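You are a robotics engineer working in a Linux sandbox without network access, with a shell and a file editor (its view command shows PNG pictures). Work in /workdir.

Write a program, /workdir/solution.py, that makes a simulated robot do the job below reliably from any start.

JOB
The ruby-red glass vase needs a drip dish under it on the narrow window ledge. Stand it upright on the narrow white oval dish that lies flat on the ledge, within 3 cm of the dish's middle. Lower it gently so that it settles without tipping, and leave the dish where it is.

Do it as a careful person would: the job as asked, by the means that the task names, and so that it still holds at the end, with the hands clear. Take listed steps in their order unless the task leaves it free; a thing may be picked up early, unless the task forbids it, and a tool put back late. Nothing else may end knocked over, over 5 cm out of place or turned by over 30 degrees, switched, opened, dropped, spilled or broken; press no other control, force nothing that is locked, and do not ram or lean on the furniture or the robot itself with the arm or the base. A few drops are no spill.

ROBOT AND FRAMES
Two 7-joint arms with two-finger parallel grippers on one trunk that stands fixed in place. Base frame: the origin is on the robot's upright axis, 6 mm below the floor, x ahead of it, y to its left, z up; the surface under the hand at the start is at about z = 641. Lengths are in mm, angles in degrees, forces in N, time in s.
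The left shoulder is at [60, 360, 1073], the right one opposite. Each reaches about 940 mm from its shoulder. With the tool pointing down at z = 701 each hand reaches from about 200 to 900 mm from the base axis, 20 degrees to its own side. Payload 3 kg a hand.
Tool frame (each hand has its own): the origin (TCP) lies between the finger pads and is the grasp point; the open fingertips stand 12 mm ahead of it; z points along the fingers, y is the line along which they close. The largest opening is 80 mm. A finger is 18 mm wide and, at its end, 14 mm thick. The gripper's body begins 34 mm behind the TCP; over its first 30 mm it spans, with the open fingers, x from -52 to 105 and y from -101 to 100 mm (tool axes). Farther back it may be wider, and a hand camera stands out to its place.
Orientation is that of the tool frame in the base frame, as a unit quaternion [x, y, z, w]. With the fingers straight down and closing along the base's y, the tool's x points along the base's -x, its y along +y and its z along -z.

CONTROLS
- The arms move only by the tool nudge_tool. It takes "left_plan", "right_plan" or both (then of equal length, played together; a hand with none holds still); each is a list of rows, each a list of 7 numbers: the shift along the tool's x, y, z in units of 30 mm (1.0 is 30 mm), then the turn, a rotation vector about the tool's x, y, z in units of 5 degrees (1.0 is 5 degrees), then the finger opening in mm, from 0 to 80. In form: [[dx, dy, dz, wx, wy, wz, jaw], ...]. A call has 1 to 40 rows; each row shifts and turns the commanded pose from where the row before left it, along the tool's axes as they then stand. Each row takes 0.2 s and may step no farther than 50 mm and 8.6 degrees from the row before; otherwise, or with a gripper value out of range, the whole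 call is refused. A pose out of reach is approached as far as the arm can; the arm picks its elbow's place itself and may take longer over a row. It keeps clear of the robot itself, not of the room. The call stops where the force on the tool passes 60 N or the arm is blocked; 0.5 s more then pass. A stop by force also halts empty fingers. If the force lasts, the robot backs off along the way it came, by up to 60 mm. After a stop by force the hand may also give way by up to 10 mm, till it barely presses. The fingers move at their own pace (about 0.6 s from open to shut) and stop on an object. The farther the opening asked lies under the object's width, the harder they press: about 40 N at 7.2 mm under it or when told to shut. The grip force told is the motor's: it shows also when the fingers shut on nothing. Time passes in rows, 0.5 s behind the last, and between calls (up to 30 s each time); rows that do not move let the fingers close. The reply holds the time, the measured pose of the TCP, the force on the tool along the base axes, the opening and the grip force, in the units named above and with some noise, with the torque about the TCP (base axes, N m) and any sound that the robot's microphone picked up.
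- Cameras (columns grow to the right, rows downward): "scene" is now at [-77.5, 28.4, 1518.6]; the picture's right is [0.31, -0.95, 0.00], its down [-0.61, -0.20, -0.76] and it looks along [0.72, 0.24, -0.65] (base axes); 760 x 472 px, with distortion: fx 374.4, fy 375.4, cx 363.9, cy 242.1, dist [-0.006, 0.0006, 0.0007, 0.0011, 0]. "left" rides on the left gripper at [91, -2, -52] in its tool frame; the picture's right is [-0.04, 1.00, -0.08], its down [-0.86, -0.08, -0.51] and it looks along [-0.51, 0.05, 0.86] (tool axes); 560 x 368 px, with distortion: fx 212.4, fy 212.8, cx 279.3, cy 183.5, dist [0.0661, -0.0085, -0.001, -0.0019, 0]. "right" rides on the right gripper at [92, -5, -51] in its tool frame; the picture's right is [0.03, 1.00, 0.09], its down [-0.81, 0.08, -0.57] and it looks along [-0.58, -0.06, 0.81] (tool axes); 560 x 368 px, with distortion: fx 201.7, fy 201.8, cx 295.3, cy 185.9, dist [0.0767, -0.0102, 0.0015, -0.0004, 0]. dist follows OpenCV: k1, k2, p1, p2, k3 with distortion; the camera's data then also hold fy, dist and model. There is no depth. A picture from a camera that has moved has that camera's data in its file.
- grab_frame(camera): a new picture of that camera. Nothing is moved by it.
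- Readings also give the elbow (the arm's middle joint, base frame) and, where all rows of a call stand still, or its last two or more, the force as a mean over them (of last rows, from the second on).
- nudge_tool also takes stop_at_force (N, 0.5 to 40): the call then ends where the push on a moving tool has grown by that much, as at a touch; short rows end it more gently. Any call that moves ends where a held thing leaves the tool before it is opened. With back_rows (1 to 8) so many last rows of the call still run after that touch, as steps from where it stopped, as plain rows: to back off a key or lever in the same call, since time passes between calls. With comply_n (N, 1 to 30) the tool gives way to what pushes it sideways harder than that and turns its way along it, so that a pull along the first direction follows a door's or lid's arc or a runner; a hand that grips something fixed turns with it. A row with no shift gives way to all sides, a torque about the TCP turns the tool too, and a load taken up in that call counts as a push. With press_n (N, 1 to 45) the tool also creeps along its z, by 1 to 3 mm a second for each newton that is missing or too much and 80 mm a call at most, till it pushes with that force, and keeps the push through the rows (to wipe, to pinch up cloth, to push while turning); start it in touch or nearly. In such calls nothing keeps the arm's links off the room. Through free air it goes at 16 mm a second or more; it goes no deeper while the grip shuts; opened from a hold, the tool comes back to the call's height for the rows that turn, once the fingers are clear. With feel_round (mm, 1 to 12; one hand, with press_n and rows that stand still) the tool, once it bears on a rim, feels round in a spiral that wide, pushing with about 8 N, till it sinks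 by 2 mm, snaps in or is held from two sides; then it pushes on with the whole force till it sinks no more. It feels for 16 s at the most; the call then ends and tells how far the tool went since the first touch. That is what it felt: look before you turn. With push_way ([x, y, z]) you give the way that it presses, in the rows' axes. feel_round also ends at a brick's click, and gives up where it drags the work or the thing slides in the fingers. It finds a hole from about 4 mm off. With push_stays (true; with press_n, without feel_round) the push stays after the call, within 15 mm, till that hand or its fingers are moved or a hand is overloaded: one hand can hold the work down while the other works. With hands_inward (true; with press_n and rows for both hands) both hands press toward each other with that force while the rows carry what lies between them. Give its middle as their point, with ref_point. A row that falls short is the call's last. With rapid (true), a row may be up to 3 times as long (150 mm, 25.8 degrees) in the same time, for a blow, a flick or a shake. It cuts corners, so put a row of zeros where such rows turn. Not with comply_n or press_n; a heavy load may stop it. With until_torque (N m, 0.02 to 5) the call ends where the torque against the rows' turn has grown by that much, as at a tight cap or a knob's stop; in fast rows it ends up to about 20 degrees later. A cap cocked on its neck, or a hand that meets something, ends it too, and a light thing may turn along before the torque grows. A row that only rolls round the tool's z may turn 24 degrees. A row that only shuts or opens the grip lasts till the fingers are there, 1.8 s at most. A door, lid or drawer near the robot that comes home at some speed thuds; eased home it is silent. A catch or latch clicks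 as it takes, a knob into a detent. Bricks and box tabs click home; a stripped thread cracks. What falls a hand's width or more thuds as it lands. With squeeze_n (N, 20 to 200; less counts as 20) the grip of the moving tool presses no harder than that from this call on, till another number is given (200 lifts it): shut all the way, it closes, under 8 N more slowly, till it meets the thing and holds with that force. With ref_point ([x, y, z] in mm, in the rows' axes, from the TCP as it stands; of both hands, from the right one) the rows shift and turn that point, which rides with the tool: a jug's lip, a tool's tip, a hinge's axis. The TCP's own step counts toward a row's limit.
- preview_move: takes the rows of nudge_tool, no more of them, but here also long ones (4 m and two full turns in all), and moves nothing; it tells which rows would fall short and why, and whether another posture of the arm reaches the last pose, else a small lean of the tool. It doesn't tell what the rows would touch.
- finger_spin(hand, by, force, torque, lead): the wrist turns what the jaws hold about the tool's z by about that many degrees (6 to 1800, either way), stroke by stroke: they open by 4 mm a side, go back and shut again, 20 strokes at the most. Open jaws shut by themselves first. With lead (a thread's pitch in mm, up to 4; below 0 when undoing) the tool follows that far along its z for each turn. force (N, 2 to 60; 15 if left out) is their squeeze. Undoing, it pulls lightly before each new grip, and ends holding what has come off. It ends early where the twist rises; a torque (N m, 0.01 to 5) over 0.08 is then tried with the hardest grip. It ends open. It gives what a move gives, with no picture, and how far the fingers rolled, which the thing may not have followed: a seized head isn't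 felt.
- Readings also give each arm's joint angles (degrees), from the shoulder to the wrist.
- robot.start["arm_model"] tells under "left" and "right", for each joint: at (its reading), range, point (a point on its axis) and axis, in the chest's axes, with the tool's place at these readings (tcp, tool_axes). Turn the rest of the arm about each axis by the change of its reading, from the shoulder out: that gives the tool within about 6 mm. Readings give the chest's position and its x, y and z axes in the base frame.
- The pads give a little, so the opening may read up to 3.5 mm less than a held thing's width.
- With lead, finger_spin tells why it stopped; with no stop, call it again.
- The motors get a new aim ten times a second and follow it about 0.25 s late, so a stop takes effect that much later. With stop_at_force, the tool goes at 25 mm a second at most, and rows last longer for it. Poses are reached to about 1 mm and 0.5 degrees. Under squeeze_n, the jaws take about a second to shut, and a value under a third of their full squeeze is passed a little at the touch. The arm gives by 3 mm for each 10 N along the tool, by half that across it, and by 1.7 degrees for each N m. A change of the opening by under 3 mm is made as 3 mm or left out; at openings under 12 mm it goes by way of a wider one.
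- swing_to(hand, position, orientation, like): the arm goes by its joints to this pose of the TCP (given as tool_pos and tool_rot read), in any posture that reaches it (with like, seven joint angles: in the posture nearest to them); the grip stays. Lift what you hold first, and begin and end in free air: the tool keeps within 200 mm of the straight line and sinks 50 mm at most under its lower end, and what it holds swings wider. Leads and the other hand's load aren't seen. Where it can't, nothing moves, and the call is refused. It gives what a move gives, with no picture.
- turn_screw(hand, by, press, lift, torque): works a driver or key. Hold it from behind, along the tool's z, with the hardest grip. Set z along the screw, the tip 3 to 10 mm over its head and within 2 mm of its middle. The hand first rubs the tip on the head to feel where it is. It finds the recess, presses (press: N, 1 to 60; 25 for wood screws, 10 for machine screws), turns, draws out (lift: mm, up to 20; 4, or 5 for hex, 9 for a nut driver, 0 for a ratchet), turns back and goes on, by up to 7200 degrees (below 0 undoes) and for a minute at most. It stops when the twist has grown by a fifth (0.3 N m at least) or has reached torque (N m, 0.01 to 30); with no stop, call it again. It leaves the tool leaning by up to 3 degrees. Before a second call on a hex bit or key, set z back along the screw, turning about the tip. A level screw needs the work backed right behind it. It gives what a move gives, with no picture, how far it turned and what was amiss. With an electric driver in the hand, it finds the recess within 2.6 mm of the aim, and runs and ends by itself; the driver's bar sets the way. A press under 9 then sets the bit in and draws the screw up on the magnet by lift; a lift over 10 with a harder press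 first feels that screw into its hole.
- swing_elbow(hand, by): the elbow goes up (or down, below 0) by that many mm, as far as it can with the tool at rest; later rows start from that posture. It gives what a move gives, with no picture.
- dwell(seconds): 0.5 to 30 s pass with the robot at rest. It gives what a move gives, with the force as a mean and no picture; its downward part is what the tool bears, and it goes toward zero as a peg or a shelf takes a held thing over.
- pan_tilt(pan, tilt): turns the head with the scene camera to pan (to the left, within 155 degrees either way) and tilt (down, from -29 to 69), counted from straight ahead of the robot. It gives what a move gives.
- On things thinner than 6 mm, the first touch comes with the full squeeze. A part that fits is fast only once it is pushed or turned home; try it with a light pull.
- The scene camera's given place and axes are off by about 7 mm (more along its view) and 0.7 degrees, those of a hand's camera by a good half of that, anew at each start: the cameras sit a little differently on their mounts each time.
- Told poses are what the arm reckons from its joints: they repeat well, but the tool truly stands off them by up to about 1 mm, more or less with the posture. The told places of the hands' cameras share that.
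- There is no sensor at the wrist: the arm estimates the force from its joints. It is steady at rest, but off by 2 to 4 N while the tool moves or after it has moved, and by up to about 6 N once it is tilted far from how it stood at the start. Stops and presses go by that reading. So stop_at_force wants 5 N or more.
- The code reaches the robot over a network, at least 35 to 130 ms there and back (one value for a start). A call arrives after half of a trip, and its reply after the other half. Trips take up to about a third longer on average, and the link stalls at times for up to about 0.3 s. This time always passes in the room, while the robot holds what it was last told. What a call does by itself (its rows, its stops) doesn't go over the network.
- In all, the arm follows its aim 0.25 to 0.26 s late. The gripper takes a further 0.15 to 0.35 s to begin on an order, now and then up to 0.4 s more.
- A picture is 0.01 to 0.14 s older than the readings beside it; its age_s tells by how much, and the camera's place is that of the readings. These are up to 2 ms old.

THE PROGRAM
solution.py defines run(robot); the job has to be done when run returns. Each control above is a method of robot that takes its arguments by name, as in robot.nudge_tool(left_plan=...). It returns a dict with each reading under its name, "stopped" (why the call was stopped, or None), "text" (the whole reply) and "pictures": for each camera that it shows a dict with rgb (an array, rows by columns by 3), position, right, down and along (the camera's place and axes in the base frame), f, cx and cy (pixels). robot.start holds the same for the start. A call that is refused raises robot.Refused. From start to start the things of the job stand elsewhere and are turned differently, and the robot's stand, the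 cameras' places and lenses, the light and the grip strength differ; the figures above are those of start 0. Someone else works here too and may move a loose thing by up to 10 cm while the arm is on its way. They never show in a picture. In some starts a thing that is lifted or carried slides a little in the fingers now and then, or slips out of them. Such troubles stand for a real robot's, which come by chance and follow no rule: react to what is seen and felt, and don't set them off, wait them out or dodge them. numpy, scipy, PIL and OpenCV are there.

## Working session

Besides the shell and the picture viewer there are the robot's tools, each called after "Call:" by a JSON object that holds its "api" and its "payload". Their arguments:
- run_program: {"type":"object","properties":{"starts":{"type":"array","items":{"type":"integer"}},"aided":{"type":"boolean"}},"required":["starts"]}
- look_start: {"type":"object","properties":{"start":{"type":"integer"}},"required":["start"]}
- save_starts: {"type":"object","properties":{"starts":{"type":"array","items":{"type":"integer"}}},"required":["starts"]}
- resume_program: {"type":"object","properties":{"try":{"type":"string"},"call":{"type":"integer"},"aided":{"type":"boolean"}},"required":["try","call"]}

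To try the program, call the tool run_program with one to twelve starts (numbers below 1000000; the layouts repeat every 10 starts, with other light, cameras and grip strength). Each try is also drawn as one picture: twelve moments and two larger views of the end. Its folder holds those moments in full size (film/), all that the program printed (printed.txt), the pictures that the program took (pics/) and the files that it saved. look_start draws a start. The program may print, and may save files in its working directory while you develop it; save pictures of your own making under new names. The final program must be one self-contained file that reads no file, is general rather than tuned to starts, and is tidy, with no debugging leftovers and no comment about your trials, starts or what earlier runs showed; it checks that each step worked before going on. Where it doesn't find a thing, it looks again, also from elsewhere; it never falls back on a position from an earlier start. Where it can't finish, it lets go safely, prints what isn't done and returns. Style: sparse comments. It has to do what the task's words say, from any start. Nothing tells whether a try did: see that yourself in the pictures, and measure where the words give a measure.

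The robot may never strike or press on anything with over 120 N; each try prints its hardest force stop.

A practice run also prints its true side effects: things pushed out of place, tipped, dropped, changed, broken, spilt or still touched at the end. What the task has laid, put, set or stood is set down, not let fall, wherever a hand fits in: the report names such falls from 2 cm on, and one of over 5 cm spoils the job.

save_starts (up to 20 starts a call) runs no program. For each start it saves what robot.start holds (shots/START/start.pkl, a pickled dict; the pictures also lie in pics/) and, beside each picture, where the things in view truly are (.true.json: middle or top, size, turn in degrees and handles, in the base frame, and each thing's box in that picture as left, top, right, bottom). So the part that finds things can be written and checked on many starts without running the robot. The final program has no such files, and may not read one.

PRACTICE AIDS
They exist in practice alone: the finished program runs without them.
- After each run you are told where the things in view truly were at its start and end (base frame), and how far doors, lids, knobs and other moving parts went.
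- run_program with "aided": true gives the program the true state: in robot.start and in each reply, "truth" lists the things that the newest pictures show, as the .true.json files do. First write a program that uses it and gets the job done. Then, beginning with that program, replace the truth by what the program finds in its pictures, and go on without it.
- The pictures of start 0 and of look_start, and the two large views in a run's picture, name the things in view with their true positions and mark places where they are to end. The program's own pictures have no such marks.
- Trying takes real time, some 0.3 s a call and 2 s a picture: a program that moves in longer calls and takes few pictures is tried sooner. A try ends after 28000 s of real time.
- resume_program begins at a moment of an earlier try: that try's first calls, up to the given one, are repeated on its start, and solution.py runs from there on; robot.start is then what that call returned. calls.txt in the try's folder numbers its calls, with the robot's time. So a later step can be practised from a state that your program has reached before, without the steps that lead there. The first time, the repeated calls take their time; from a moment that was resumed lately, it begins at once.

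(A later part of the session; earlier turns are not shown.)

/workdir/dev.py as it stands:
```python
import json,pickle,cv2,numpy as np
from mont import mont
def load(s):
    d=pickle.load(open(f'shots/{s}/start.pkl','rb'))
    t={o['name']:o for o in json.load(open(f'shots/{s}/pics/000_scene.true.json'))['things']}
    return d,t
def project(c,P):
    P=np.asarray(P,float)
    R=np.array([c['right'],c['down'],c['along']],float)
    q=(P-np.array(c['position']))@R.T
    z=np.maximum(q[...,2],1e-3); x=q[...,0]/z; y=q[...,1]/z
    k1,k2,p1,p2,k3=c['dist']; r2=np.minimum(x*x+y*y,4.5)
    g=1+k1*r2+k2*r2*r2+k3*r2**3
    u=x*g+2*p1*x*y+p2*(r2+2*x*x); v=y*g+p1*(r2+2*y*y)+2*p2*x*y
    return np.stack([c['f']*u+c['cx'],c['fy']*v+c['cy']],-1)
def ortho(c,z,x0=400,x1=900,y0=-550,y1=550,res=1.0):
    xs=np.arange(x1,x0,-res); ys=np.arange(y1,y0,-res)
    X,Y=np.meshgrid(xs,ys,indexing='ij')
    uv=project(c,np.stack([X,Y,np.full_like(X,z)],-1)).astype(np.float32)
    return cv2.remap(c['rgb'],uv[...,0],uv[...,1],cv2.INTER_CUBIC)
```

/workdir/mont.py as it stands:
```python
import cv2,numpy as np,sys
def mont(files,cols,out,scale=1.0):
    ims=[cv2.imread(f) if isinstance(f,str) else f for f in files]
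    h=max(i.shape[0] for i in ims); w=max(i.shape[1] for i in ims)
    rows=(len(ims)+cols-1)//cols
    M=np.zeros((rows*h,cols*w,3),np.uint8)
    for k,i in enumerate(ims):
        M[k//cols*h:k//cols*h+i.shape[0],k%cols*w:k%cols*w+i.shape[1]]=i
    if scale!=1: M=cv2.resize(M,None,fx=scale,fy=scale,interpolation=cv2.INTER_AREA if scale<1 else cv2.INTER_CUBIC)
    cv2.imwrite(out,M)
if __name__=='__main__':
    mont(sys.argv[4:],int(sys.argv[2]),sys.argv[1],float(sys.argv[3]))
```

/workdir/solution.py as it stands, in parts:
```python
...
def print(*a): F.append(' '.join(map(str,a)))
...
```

Call:
{"api": "run_program", "payload": {"starts": [20,21,22,23,24,25,26,27,28,29], "aided": true}}

```text
start 20: the program ran to its end; ended at 25 s after 26 calls; force stops 0; side effects: none; picture: runs/004_start20/film.png
truly, at the start (base frame, mm): ruby vase middle [606.0, -26.0, 708.0], turned 140.0 degrees; sandwich dish middle [583.0, 180.0, 651.0], turned -142.0 degrees; carved candlestick middle [533.0, -341.0, 754.0], turned -177.0 degrees; show plate middle [644.0, -327.0, 732.0], turned -97.0 degrees; yeast tab of the shopping reminder middle [485.0, 537.0, 1110.0], turned to 0.0 degrees (shut 0.0, open 150.0); plate easel middle [626.0, -325.0, 701.0], turned -97.0 degrees; vinegar tab of the shopping reminder middle [485.0, 537.0, 1146.0], turned to 0.0 degrees (shut 0.0, open 150.0); posy vase middle [661.0, -492.0, 686.0], turned 146.0 degrees; milk tab of the shopping reminder middle [479.0, 672.0, 1110.0], turned to 0.0 degrees (shut 0.0, open 150.0)
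truly, at the end (base frame, mm): ruby vase middle [597.0, 51.0, 708.0], turned 151.0 degrees; sandwich dish middle [583.0, 180.0, 651.0], turned -142.0 degrees; carved candlestick middle [533.0, -341.0, 754.0], turned -177.0 degrees; cut glass vase middle [609.0, -638.0, 720.0], turned -127.0 degrees; show plate middle [644.0, -327.0, 732.0], turned -97.0 degrees; hydrangea posy middle [626.0, -802.0, 754.0], turned -177.0 degrees; radiator bleed knob middle [432.0, 147.0, 484.0], turned to -0.0 degrees (shut 0.0, open 90.0); ramekin middle [562.0, -701.0, 662.0], turned -92.0 degrees; plate easel middle [626.0, -325.0, 701.0], turned -97.0 degrees; posy vase middle [661.0, -492.0, 686.0], turned 146.0 degrees
truly, parts that move: yeast tab of the shopping reminder turns from 0 (shut) to 150 (open) degrees: 0 at the start, 0 to 0 on the way, 0 at the end; vinegar tab of the shopping reminder turns from 0 (shut) to 150 (open) degrees: 0 at the start, 0 to 0 on the way, 0 at the end; milk tab of the shopping reminder turns from 0 (shut) to 150 (open) degrees: 0 at the start, 0 to 0 on the way, 0 at the end; radiator bleed knob turns from 0 (shut) to 90 (open) degrees: -0 at the start, -0 to -0 on the way, -0 at the end
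stopped in row 4 (left hand): the held thing left the tool; the commanded pose is now the measured one 45.1
    off [([597.0, 51.0, 708.0], 0, [641.0, 776.0]), ([583.0, 180.0, 651.0], 0, [641.0, 661.0])]

start 21: the program ran to its end; ended at 36 s after 31 calls; force stops 0; side effects: none; picture: runs/004_start21/film.png
truly, at the start (base frame, mm): ruby vase middle [579.0, -192.0, 706.0], turned 79.0 degrees; sandwich dish middle [667.0, 245.0, 649.0], turned -171.0 degrees; carved candlestick middle [545.0, -361.0, 762.0], turned -178.0 degrees; show plate middle [658.0, -340.0, 731.0], turned -103.0 degrees; plate easel middle [640.0, -336.0, 699.0], turned -103.0 degrees; posy vase middle [650.0, -514.0, 684.0], turned 129.0 degrees; yeast tab of the shopping reminder middle [579.0, 536.0, 1108.0], turned to 0.0 degrees (shut 0.0, open 150.0); vinegar tab of the shopping reminder middle [579.0, 536.0, 1144.0], turned to 0.0 degrees (shut 0.0, open 150.0); cut glass vase middle [619.0, -653.0, 718.0], turned -159.0 degrees
truly, at the end (base frame, mm): ruby vase middle [660.0, 245.0, 711.0], turned 103.0 degrees; sandwich dish middle [660.0, 244.0, 649.0], turned -170.0 degrees; carved candlestick middle [545.0, -361.0, 762.0], turned -178.0 degrees; hydrangea posy middle [597.0, -811.0, 753.0], turned 177.0 degrees; cut glass vase middle [619.0, -653.0, 718.0], turned -159.0 degrees; radiator bleed knob middle [490.0, 152.0, 482.0], turned to -0.0 degrees (shut 0.0, open 90.0); ramekin middle [547.0, -711.0, 660.0], turned -141.0 degrees; posy vase middle [650.0, -514.0, 684.0], turned 129.0 degrees
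truly, parts that move: yeast tab of the shopping reminder turns from 0 (shut) to 150 (open) degrees: 0 at the start, 0 to 0 on the way, 0 at the end; vinegar tab of the shopping reminder turns from 0 (shut) to 150 (open) degrees: 0 at the start, 0 to 0 on the way, 0 at the end; radiator bleed knob turns from 0 (shut) to 90 (open) degrees: -0 at the start, -0 to -0 on the way, -0 at the end
offset 12
move left [654. 243. 760.] err [ 0.6 -0.9  2.9] 0.26 stopped in row 20 (left hand): the force on the tool changed by as much as was asked; the commanded pose now lies on the row's line, as far along a
    down [([658.0, 244.0, 712.0], 1, [643.0, 781.0]), ([660.0, 244.0, 649.0], 0, [639.0, 659.0])]
    off [([660.0, 245.0, 711.0], 0, [644.0, 779.0]), ([660.0, 244.0, 649.0], 0, [639.0, 659.0])]

start 22: the program ran to its end; ended at 32 s after 31 calls; force stops 0; side effects: none; picture: runs/004_start22/film.png
truly, at the start (base frame, mm): ruby vase middle [627.0, 34.0, 701.0], turned 128.0 degrees; sandwich dish middle [621.0, 300.0, 644.0], turned 175.0 degrees; carved candlestick middle [577.0, -301.0, 750.0], turned -176.0 degrees; show plate middle [687.0, -285.0, 725.0], turned -96.0 degrees; plate easel middle [669.0, -283.0, 694.0], turned -96.0 degrees
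truly, at the end (base frame, mm): ruby vase middle [621.0, 300.0, 712.0], turned 138.0 degrees; sandwich dish middle [622.0, 300.0, 644.0], turned 175.0 degrees; yeast tab of the shopping reminder middle [505.0, 575.0, 1102.0], turned to 0.0 degrees (shut 0.0, open 150.0); carved candlestick middle [577.0, -301.0, 750.0], turned -176.0 degrees; hydrangea posy middle [681.0, -760.0, 747.0], turned -176.0 degrees; radiator bleed knob middle [462.0, 184.0, 476.0], turned to -0.0 degrees (shut 0.0, open 90.0); cut glass vase middle [683.0, -588.0, 713.0], turned 161.0 degrees; ramekin middle [609.0, -648.0, 654.0], turned -86.0 degrees
truly, parts that move: radiator bleed knob turns from 0 (shut) to 90 (open) degrees: -0 at the start, -0 to -0 on the way, -0 at the end; yeast tab of the shopping reminder turns from 0 (shut) to 150 (open) degrees: 0 at the start, 0 to 0 on the way, 0 at the end
offset -16
move left [636. 298. 754.] err [-0.1  0.4 17.2] 0.15 stopped in row 10 (left hand): the force on the tool changed by as much as was asked; the commanded pose now lies on the row's line, as far along a
    down [([637.0, 299.0, 722.0], 0, [654.0, 789.0]), ([621.0, 300.0, 644.0], 0, [633.0, 654.0])]
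    off [([621.0, 300.0, 712.0], 13, [634.0, 790.0]), ([622.0, 300.0, 644.0], 0, [633.0, 654.0])]

start 23: the program ran to its end; ended at 31 s after 31 calls; force stops 0; side effects: none; picture: runs/004_start23/film.png
truly, at the start (base frame, mm): ruby vase middle [549.0, 15.0, 707.0], turned -180.0 degrees; sandwich dish middle [564.0, 212.0, 649.0], turned -20.0 degrees; carved candlestick middle [488.0, -357.0, 768.0], turned 178.0 degrees; show plate middle [599.0, -353.0, 731.0], turned -102.0 degrees
truly, at the end (base frame, mm): ruby vase middle [564.0, 210.0, 718.0], turned -177.0 degrees; sandwich dish middle [565.0, 212.0, 649.0], turned -20.0 degrees; carved candlestick middle [488.0, -357.0, 768.0], turned 178.0 degrees; cut glass vase middle [546.0, -654.0, 719.0], turned 138.0 degrees; hydrangea posy middle [540.0, -824.0, 753.0], turned 178.0 degrees; posy vase middle [594.0, -524.0, 685.0], turned -153.0 degrees; ramekin middle [481.0, -705.0, 660.0], turned -92.0 degrees; radiator bleed knob middle [429.0, 138.0, 482.0], turned to -0.0 degrees (shut 0.0, open 90.0); show plate middle [599.0, -353.0, 731.0], turned -102.0 degrees
truly, parts that move: radiator bleed knob turns from 0 (shut) to 90 (open) degrees: -0 at the start, -0 to -0 on the way, -0 at the end
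offset 12
move left [575. 208. 760.] err [ 0.9 -0.2 17.4] 0.38 stopped in row 12 (left hand): the force on the tool changed by as much as was asked; the commanded pose now lies on the row's line, as far along a
    down [([576.0, 208.0, 727.0], 0, [659.0, 795.0]), ([564.0, 212.0, 649.0], 0, [639.0, 660.0])]
    off [([564.0, 210.0, 718.0], 13, [641.0, 795.0]), ([565.0, 212.0, 649.0], 0, [639.0, 660.0])]

start 24: the program ran to its end; ended at 38 s after 35 calls; force stops 0; side effects: none; picture: runs/004_start24/film.png
truly, at the start (base frame, mm): ruby vase middle [704.0, -51.0, 700.0], turned -165.0 degrees; sandwich dish middle [655.0, 208.0, 642.0], turned 38.0 degrees; carved candlestick middle [627.0, -284.0, 745.0], turned 175.0 degrees; show plate middle [735.0, -282.0, 724.0], turned -93.0 degrees; plate easel middle [716.0, -281.0, 693.0], turned -93.0 degrees; yeast tab of the shopping reminder middle [517.0, 570.0, 1101.0], turned to 0.0 degrees (shut 0.0, open 150.0); posy vase middle [765.0, -471.0, 678.0], turned -176.0 degrees
truly, at the end (base frame, mm): ruby vase middle [661.0, 212.0, 705.0], turned -157.0 degrees; sandwich dish middle [660.0, 212.0, 642.0], turned 37.0 degrees; radiator bleed knob middle [491.0, 176.0, 475.0], turned to -0.0 degrees (shut 0.0, open 90.0)
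truly, parts that move: yeast tab of the shopping reminder turns from 0 (shut) to 150 (open) degrees: 0 at the start, 0 to 0 on the way, 0 at the end; radiator bleed knob turns from 0 (shut) to 90 (open) degrees: -0 at the start, -0 to -0 on the way, -0 at the end
offset 8
move left [661. 213. 753.] err [0.2 0.  2.3] 0.41 stopped in row 20 (left hand): the force on the tool changed by as much as was asked; the commanded pose now lies on the row's line, as far along as t
    down [([661.0, 213.0, 705.0], 0, [637.0, 772.0]), ([660.0, 212.0, 642.0], 0, [632.0, 653.0])]
    off [([661.0, 212.0, 705.0], 0, [637.0, 772.0]), ([660.0, 212.0, 642.0], 0, [632.0, 653.0])]

start 25: the program ran to its end; ended at 32 s after 31 calls; force stops 0; side effects: none; picture: runs/004_start25/film.png
truly, at the start (base frame, mm): ruby vase middle [643.0, -125.0, 702.0], turned 125.0 degrees; sandwich dish middle [591.0, 326.0, 645.0], turned -36.0 degrees; carved candlestick middle [528.0, -252.0, 764.0], turned 178.0 degrees; show plate middle [642.0, -303.0, 726.0], turned -99.0 degrees; plate easel middle [624.0, -300.0, 695.0], turned -99.0 degrees; syrup tab of the shopping reminder middle [511.0, 567.0, 1213.0], turned to 0.0 degrees (shut 0.0, open 150.0); sugar tab of the shopping reminder middle [511.0, 567.0, 1250.0], turned to 0.0 degrees (shut 0.0, open 150.0); soda tab of the shopping reminder middle [511.0, 567.0, 1286.0], turned to 0.0 degrees (shut 0.0, open 150.0); posy vase middle [666.0, -479.0, 680.0], turned -128.0 degrees; soap tab of the shopping reminder middle [505.0, 533.0, 1323.0], turned to 150.0 degrees (shut 0.0, open 150.0)
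truly, at the end (base frame, mm): ruby vase middle [594.0, 324.0, 707.0], turned 178.0 degrees; sandwich dish middle [593.0, 324.0, 645.0], turned -36.0 degrees; cut glass vase middle [596.0, -606.0, 714.0], turned 162.0 degrees; hydrangea posy middle [608.0, -777.0, 748.0], turned -179.0 degrees; ramekin middle [543.0, -661.0, 656.0], turned -89.0 degrees; carved candlestick middle [528.0, -252.0, 764.0], turned 178.0 degrees; radiator bleed knob middle [445.0, 178.0, 478.0], turned to -0.0 degrees (shut 0.0, open 90.0); posy vase middle [666.0, -479.0, 680.0], turned -128.0 degrees
truly, parts that move: syrup tab of the shopping reminder turns from 0 (shut) to 150 (open) degrees: 0 at the start, 0 to 0 on the way, 0 at the end; sugar tab of the shopping reminder turns from 0 (shut) to 150 (open) degrees: 0 at the start, 0 to 0 on the way, 0 at the end; soda tab of the shopping reminder turns from 0 (shut) to 150 (open) degrees: 0 at the start, 0 to 0 on the way, 0 at the end; soap tab of the shopping reminder turns from 0 (shut) to 150 (open) degrees: 150 at the start, 150 to 150 on the way, 150 at the end; radiator bleed knob turns from 0 (shut) to 90 (open) degrees: -0 at the start, -0 to -0 on the way, -0 at the end
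offset -12
move left [581. 332. 756.] err [ 0.4  1.  16.1] 0.38 stopped in row 11 (left hand): the force on the tool changed by as much as was asked; the commanded pose now lies on the row's line, as far along a
    down [([581.0, 334.0, 722.0], 1, [654.0, 791.0]), ([591.0, 326.0, 645.0], 0, [635.0, 655.0])]
    off [([594.0, 324.0, 707.0], 0, [640.0, 775.0]), ([593.0, 324.0, 645.0], 0, [635.0, 655.0])]

start 26: the program ran to its end; ended at 37 s after 31 calls; force stops 0; side effects: none; picture: runs/004_start26/film.png
truly, at the start (base frame, mm): ruby vase middle [558.0, 54.0, 703.0], turned 70.0 degrees; sandwich dish middle [518.0, 286.0, 645.0], turned 12.0 degrees; carved candlestick middle [537.0, -258.0, 746.0], turned -174.0 degrees; show plate middle [646.0, -237.0, 727.0], turned -94.0 degrees; plate easel middle [628.0, -236.0, 696.0], turned -94.0 degrees; soap tab of the shopping reminder middle [428.0, 581.0, 1323.0], turned to 150.0 degrees (shut 0.0, open 150.0)
truly, at the end (base frame, mm): ruby vase middle [522.0, 287.0, 708.0], turned 83.0 degrees; sandwich dish middle [522.0, 287.0, 645.0], turned 12.0 degrees; hydrangea posy middle [660.0, -712.0, 749.0], turned -174.0 degrees; radiator bleed knob middle [403.0, 222.0, 478.0], turned to -0.0 degrees (shut 0.0, open 90.0); cut glass vase middle [650.0, -541.0, 715.0], turned 138.0 degrees; carved candlestick middle [537.0, -258.0, 746.0], turned -174.0 degrees; ramekin middle [602.0, -630.0, 656.0], turned -48.0 degrees; nectarine middle [323.0, -772.0, 641.0], turned 14.0 degrees; nectarine middle [332.0, -855.0, 687.0], turned -159.0 degrees
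truly, parts that move: soap tab of the shopping reminder turns from 0 (shut) to 150 (open) degrees: 150 at the start, 150 to 150 on the way, 150 at the end; radiator bleed knob turns from 0 (shut) to 90 (open) degrees: -0 at the start, -0 to -0 on the way, -0 at the end
offset 5
move left [522. 287. 756.] err [-0.4 -0.5  1.5] 0.17 None [1.2, -2.5, 1.3] 54.8 51.2 [11.3, 28.4, -10.5, 140.3, -62.6, -2.0, 77.4] [] 30.8
    down [([522.0, 287.0, 708.0], 0, [640.0, 776.0]), ([522.0, 287.0, 645.0], 0, [635.0, 656.0])]
    off [([522.0, 287.0, 708.0], 0, [640.0, 775.0]), ([522.0, 287.0, 645.0], 0, [635.0, 656.0])]

start 27: the program ran to its end; ended at 34 s after 35 calls; force stops 0; side effects: none; picture: runs/004_start27/film.png
truly, at the start (base frame, mm): ruby vase middle [595.0, -172.0, 710.0], turned -62.0 degrees; sandwich dish middle [646.0, 149.0, 653.0], turned 90.0 degrees; carved candlestick middle [537.0, -453.0, 763.0], turned 175.0 degrees; show plate middle [648.0, -455.0, 734.0], turned -105.0 degrees; sugar tab of the shopping reminder middle [611.0, 423.0, 1258.0], turned to 0.0 degrees (shut 0.0, open 150.0); plate easel middle [631.0, -450.0, 703.0], turned -105.0 degrees; soda tab of the shopping reminder middle [611.0, 423.0, 1294.0], turned to 0.0 degrees (shut 0.0, open 150.0); soap tab of the shopping reminder middle [602.0, 390.0, 1330.0], turned to 150.0 degrees (shut 0.0, open 150.0)
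truly, at the end (base frame, mm): ruby vase middle [646.0, 140.0, 715.0], turned -36.0 degrees; sandwich dish middle [647.0, 141.0, 653.0], turned 90.0 degrees; carved candlestick middle [537.0, -453.0, 763.0], turned 175.0 degrees; show plate middle [648.0, -455.0, 734.0], turned -105.0 degrees; cut glass vase middle [584.0, -751.0, 722.0], turned -163.0 degrees; radiator bleed knob middle [504.0, 44.0, 486.0], turned to -0.0 degrees (shut 0.0, open 90.0); posy vase middle [651.0, -633.0, 688.0], turned 163.0 degrees; plate easel middle [631.0, -450.0, 703.0], turned -105.0 degrees
truly, parts that move: sugar tab of the shopping reminder turns from 0 (shut) to 150 (open) degrees: 0 at the start, 0 to 0 on the way, 0 at the end; soda tab of the shopping reminder turns from 0 (shut) to 150 (open) degrees: 0 at the start, 0 to 0 on the way, 0 at the end; soap tab of the shopping reminder turns from 0 (shut) to 150 (open) degrees: 150 at the start, 150 to 150 on the way, 150 at the end; radiator bleed knob turns from 0 (shut) to 90 (open) degrees: -0 at the start, -0 to -0 on the way, -0 at the end
offset -8
move left [645. 141. 763.] err [-0.  -0.1  2.5] 0.22 stopped in row 20 (left hand): the force on the tool changed by as much as was asked; the commanded pose now lies on the row's line, as far along a
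    down [([646.0, 141.0, 715.0], 0, [647.0, 783.0]), ([647.0, 141.0, 653.0], 0, [642.0, 663.0])]
    off [([646.0, 140.0, 715.0], 0, [647.0, 783.0]), ([647.0, 141.0, 653.0], 0, [642.0, 663.0])]

start 28: the program ran to its end; ended at 33 s after 33 calls; force stops 0; side effects: none; picture: runs/004_start28/film.png
truly, at the start (base frame, mm): ruby vase middle [553.0, -141.0, 712.0], turned -137.0 degrees; sandwich dish middle [629.0, 151.0, 654.0], turned -42.0 degrees; carved candlestick middle [518.0, -409.0, 759.0], turned 175.0 degrees; show plate middle [630.0, -410.0, 736.0], turned -105.0 degrees; plate easel middle [612.0, -405.0, 704.0], turned -105.0 degrees
truly, at the end (base frame, mm): ruby vase middle [617.0, 134.0, 718.0], turned -154.0 degrees; sandwich dish middle [632.0, 146.0, 654.0], turned -43.0 degrees; carved candlestick middle [518.0, -409.0, 759.0], turned 175.0 degrees; cut glass vase middle [575.0, -722.0, 724.0], turned 123.0 degrees; show plate middle [630.0, -410.0, 736.0], turned -105.0 degrees; radiator bleed knob middle [484.0, 88.0, 487.0], turned to -0.0 degrees (shut 0.0, open 90.0); posy vase middle [634.0, -597.0, 689.0], turned 126.0 degrees; hydrangea posy middle [547.0, -878.0, 758.0], turned 175.0 degrees; ramekin middle [522.0, -778.0, 665.0], turned -137.0 degrees; plate easel middle [612.0, -405.0, 704.0], turned -105.0 degrees
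truly, parts that move: radiator bleed knob turns from 0 (shut) to 90 (open) degrees: -0 at the start, -0 to -0 on the way, -0 at the end
offset 16
move left [640. 140. 765.] err [ 0.5 -0.5 17.7] 0.2 stopped in row 10 (left hand): the force on the tool changed by as much as was asked; the commanded pose now lies on the row's line, as far along as
    down [([642.0, 140.0, 732.0], 0, [664.0, 800.0]), ([629.0, 151.0, 654.0], 0, [644.0, 664.0])]
    off [([617.0, 134.0, 718.0], 3, [648.0, 788.0]), ([632.0, 146.0, 654.0], 0, [644.0, 664.0])]

start 29: the program ran to its end; ended at 32 s after 35 calls; force stops 0; side effects: none; picture: runs/004_start29/film.png
truly, at the start (base frame, mm): ruby vase middle [637.0, -243.0, 702.0], turned 160.0 degrees; sandwich dish middle [592.0, -30.0, 645.0], turned -25.0 degrees; carved candlestick middle [519.0, -368.0, 749.0], turned 150.0 degrees; show plate middle [627.0, -402.0, 726.0], turned -100.0 degrees; plate easel middle [609.0, -398.0, 695.0], turned -100.0 degrees; posy vase middle [640.0, -578.0, 680.0], turned -134.0 degrees; radiator bleed knob middle [440.0, 83.0, 477.0], turned to -0.0 degrees (shut 0.0, open 90.0)
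truly, at the end (base frame, mm): ruby vase middle [592.0, -21.0, 707.0], turned 160.0 degrees; sandwich dish middle [589.0, -26.0, 645.0], turned -26.0 degrees; carved candlestick middle [519.0, -368.0, 749.0], turned 150.0 degrees; cut glass vase middle [593.0, -710.0, 714.0], turned 173.0 degrees; show plate middle [627.0, -402.0, 726.0], turned -100.0 degrees; posy vase middle [640.0, -578.0, 680.0], turned -134.0 degrees; radiator bleed knob middle [440.0, 83.0, 477.0], turned to -0.0 degrees (shut 0.0, open 90.0); hydrangea posy middle [595.0, -868.0, 748.0], turned -148.0 degrees; plate easel middle [609.0, -398.0, 695.0], turned -100.0 degrees
truly, parts that move: radiator bleed knob turns from 0 (shut) to 90 (open) degrees: -0 at the start, -0 to -0 on the way, -0 at the end; soap tab of the shopping reminder turns from 0 (shut) to 150 (open) degrees: 150 at the start, 150 to 150 on the way, 150 at the end
offset -16
move left [577. -23. 755.] err [-0.3  0.1 17.3] 0.39 stopped in row 11 (left hand): the force on the tool changed by as much as was asked; the commanded pose now lies on the row's line, as far along a
    down [([578.0, -23.0, 723.0], 0, [655.0, 791.0]), ([592.0, -30.0, 645.0], 0, [634.0, 655.0])]
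    off [([592.0, -21.0, 707.0], 0, [639.0, 775.0]), ([589.0, -26.0, 645.0], 0, [634.0, 655.0])]
```

```bash
cd /workdir; python3 - <<'E'
from dev import *
ims=[]
for s in (20,23,24,26,29):
    L=pickle.load(open(f'runs/004_start{s}/log.pkl','rb'))
    ims+=[e['pic']['rgb'][::-1,::-1,::-1] for e in L if e['tag'] in('survey',)]
mont(ims,3,'v/a.jpg')
ims=[]
for s in range(20,30):
    L=pickle.load(open(f'runs/004_start{s}/log.pkl','rb'))
    S=[e for e in L if e['tag']=='survey']; c=S[0]['pic']; st=S[0]['state']
    from scipy.spatial.transform import Rotation as Rot
    p=np.array(st['left_tool_pos']); R=Rot.from_quat(st['left_tool_rot']).as_matrix()
    print(s,np.round(R.T@(c['position']-p),1),np.round(R.T@c['along'],2),c['f'],c['rgb'].shape,st['left_finger_gap'])
    m=np.mean([e['pic']['rgb'] for e in S],0)
    m=np.pad(m,((50,50),(50,50),(0,0)))
    if s<25:
      for y in (-46,46):
        u=project(c,p+R@[4,y,3]).astype(int)+50
        ims.append(cv2.resize((255*(m[u[1]-42:u[1]+42,u[0]-42:u[0]+42,::-1]/255)**.6).astype(np.uint8),None,fx=4,fy=4,interpolation=cv2.INTER_CUBIC))
mont(ims,4,'v/b.jpg')
E
```

```text
20 [ 94.5  -1.7 -45.3] [-0.53 -0.01  0.85] 224.7 (368, 560, 3) 80.0
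21 [ 94.8   3.5 -48.6] [-0.59 -0.    0.8 ] 207.4 (368, 560, 3) 80.0
22 [ 95.3  -0.1 -48.5] [-0.49 -0.02  0.87] 217.2 (368, 560, 3) 80.0
23 [ 93.8   4.8 -50.2] [-0.6  -0.06  0.8 ] 199.4 (368, 560, 3) 79.9
24 [ 88.7   1.3 -46.8] [-0.55 -0.06  0.83] 224.5 (368, 560, 3) 80.0
25 [ 93.2   2.4 -46.2] [-0.6   0.04  0.8 ] 217.1 (368, 560, 3) 80.0
26 [ 92.1   6.7 -49.3] [-0.52  0.02  0.85] 227.1 (368, 560, 3) 80.0
27 [ 92.4   1.2 -46.9] [-0.54  0.03  0.84] 224.0 (368, 560, 3) 80.0
28 [ 92.    1.8 -47.6] [-0.59  0.02  0.81] 231.9 (368, 560, 3) 80.0
29 [ 89.9   2.2 -47.5] [-0.6   0.05  0.8 ] 259.5 (368, 560, 3) 80.0
```

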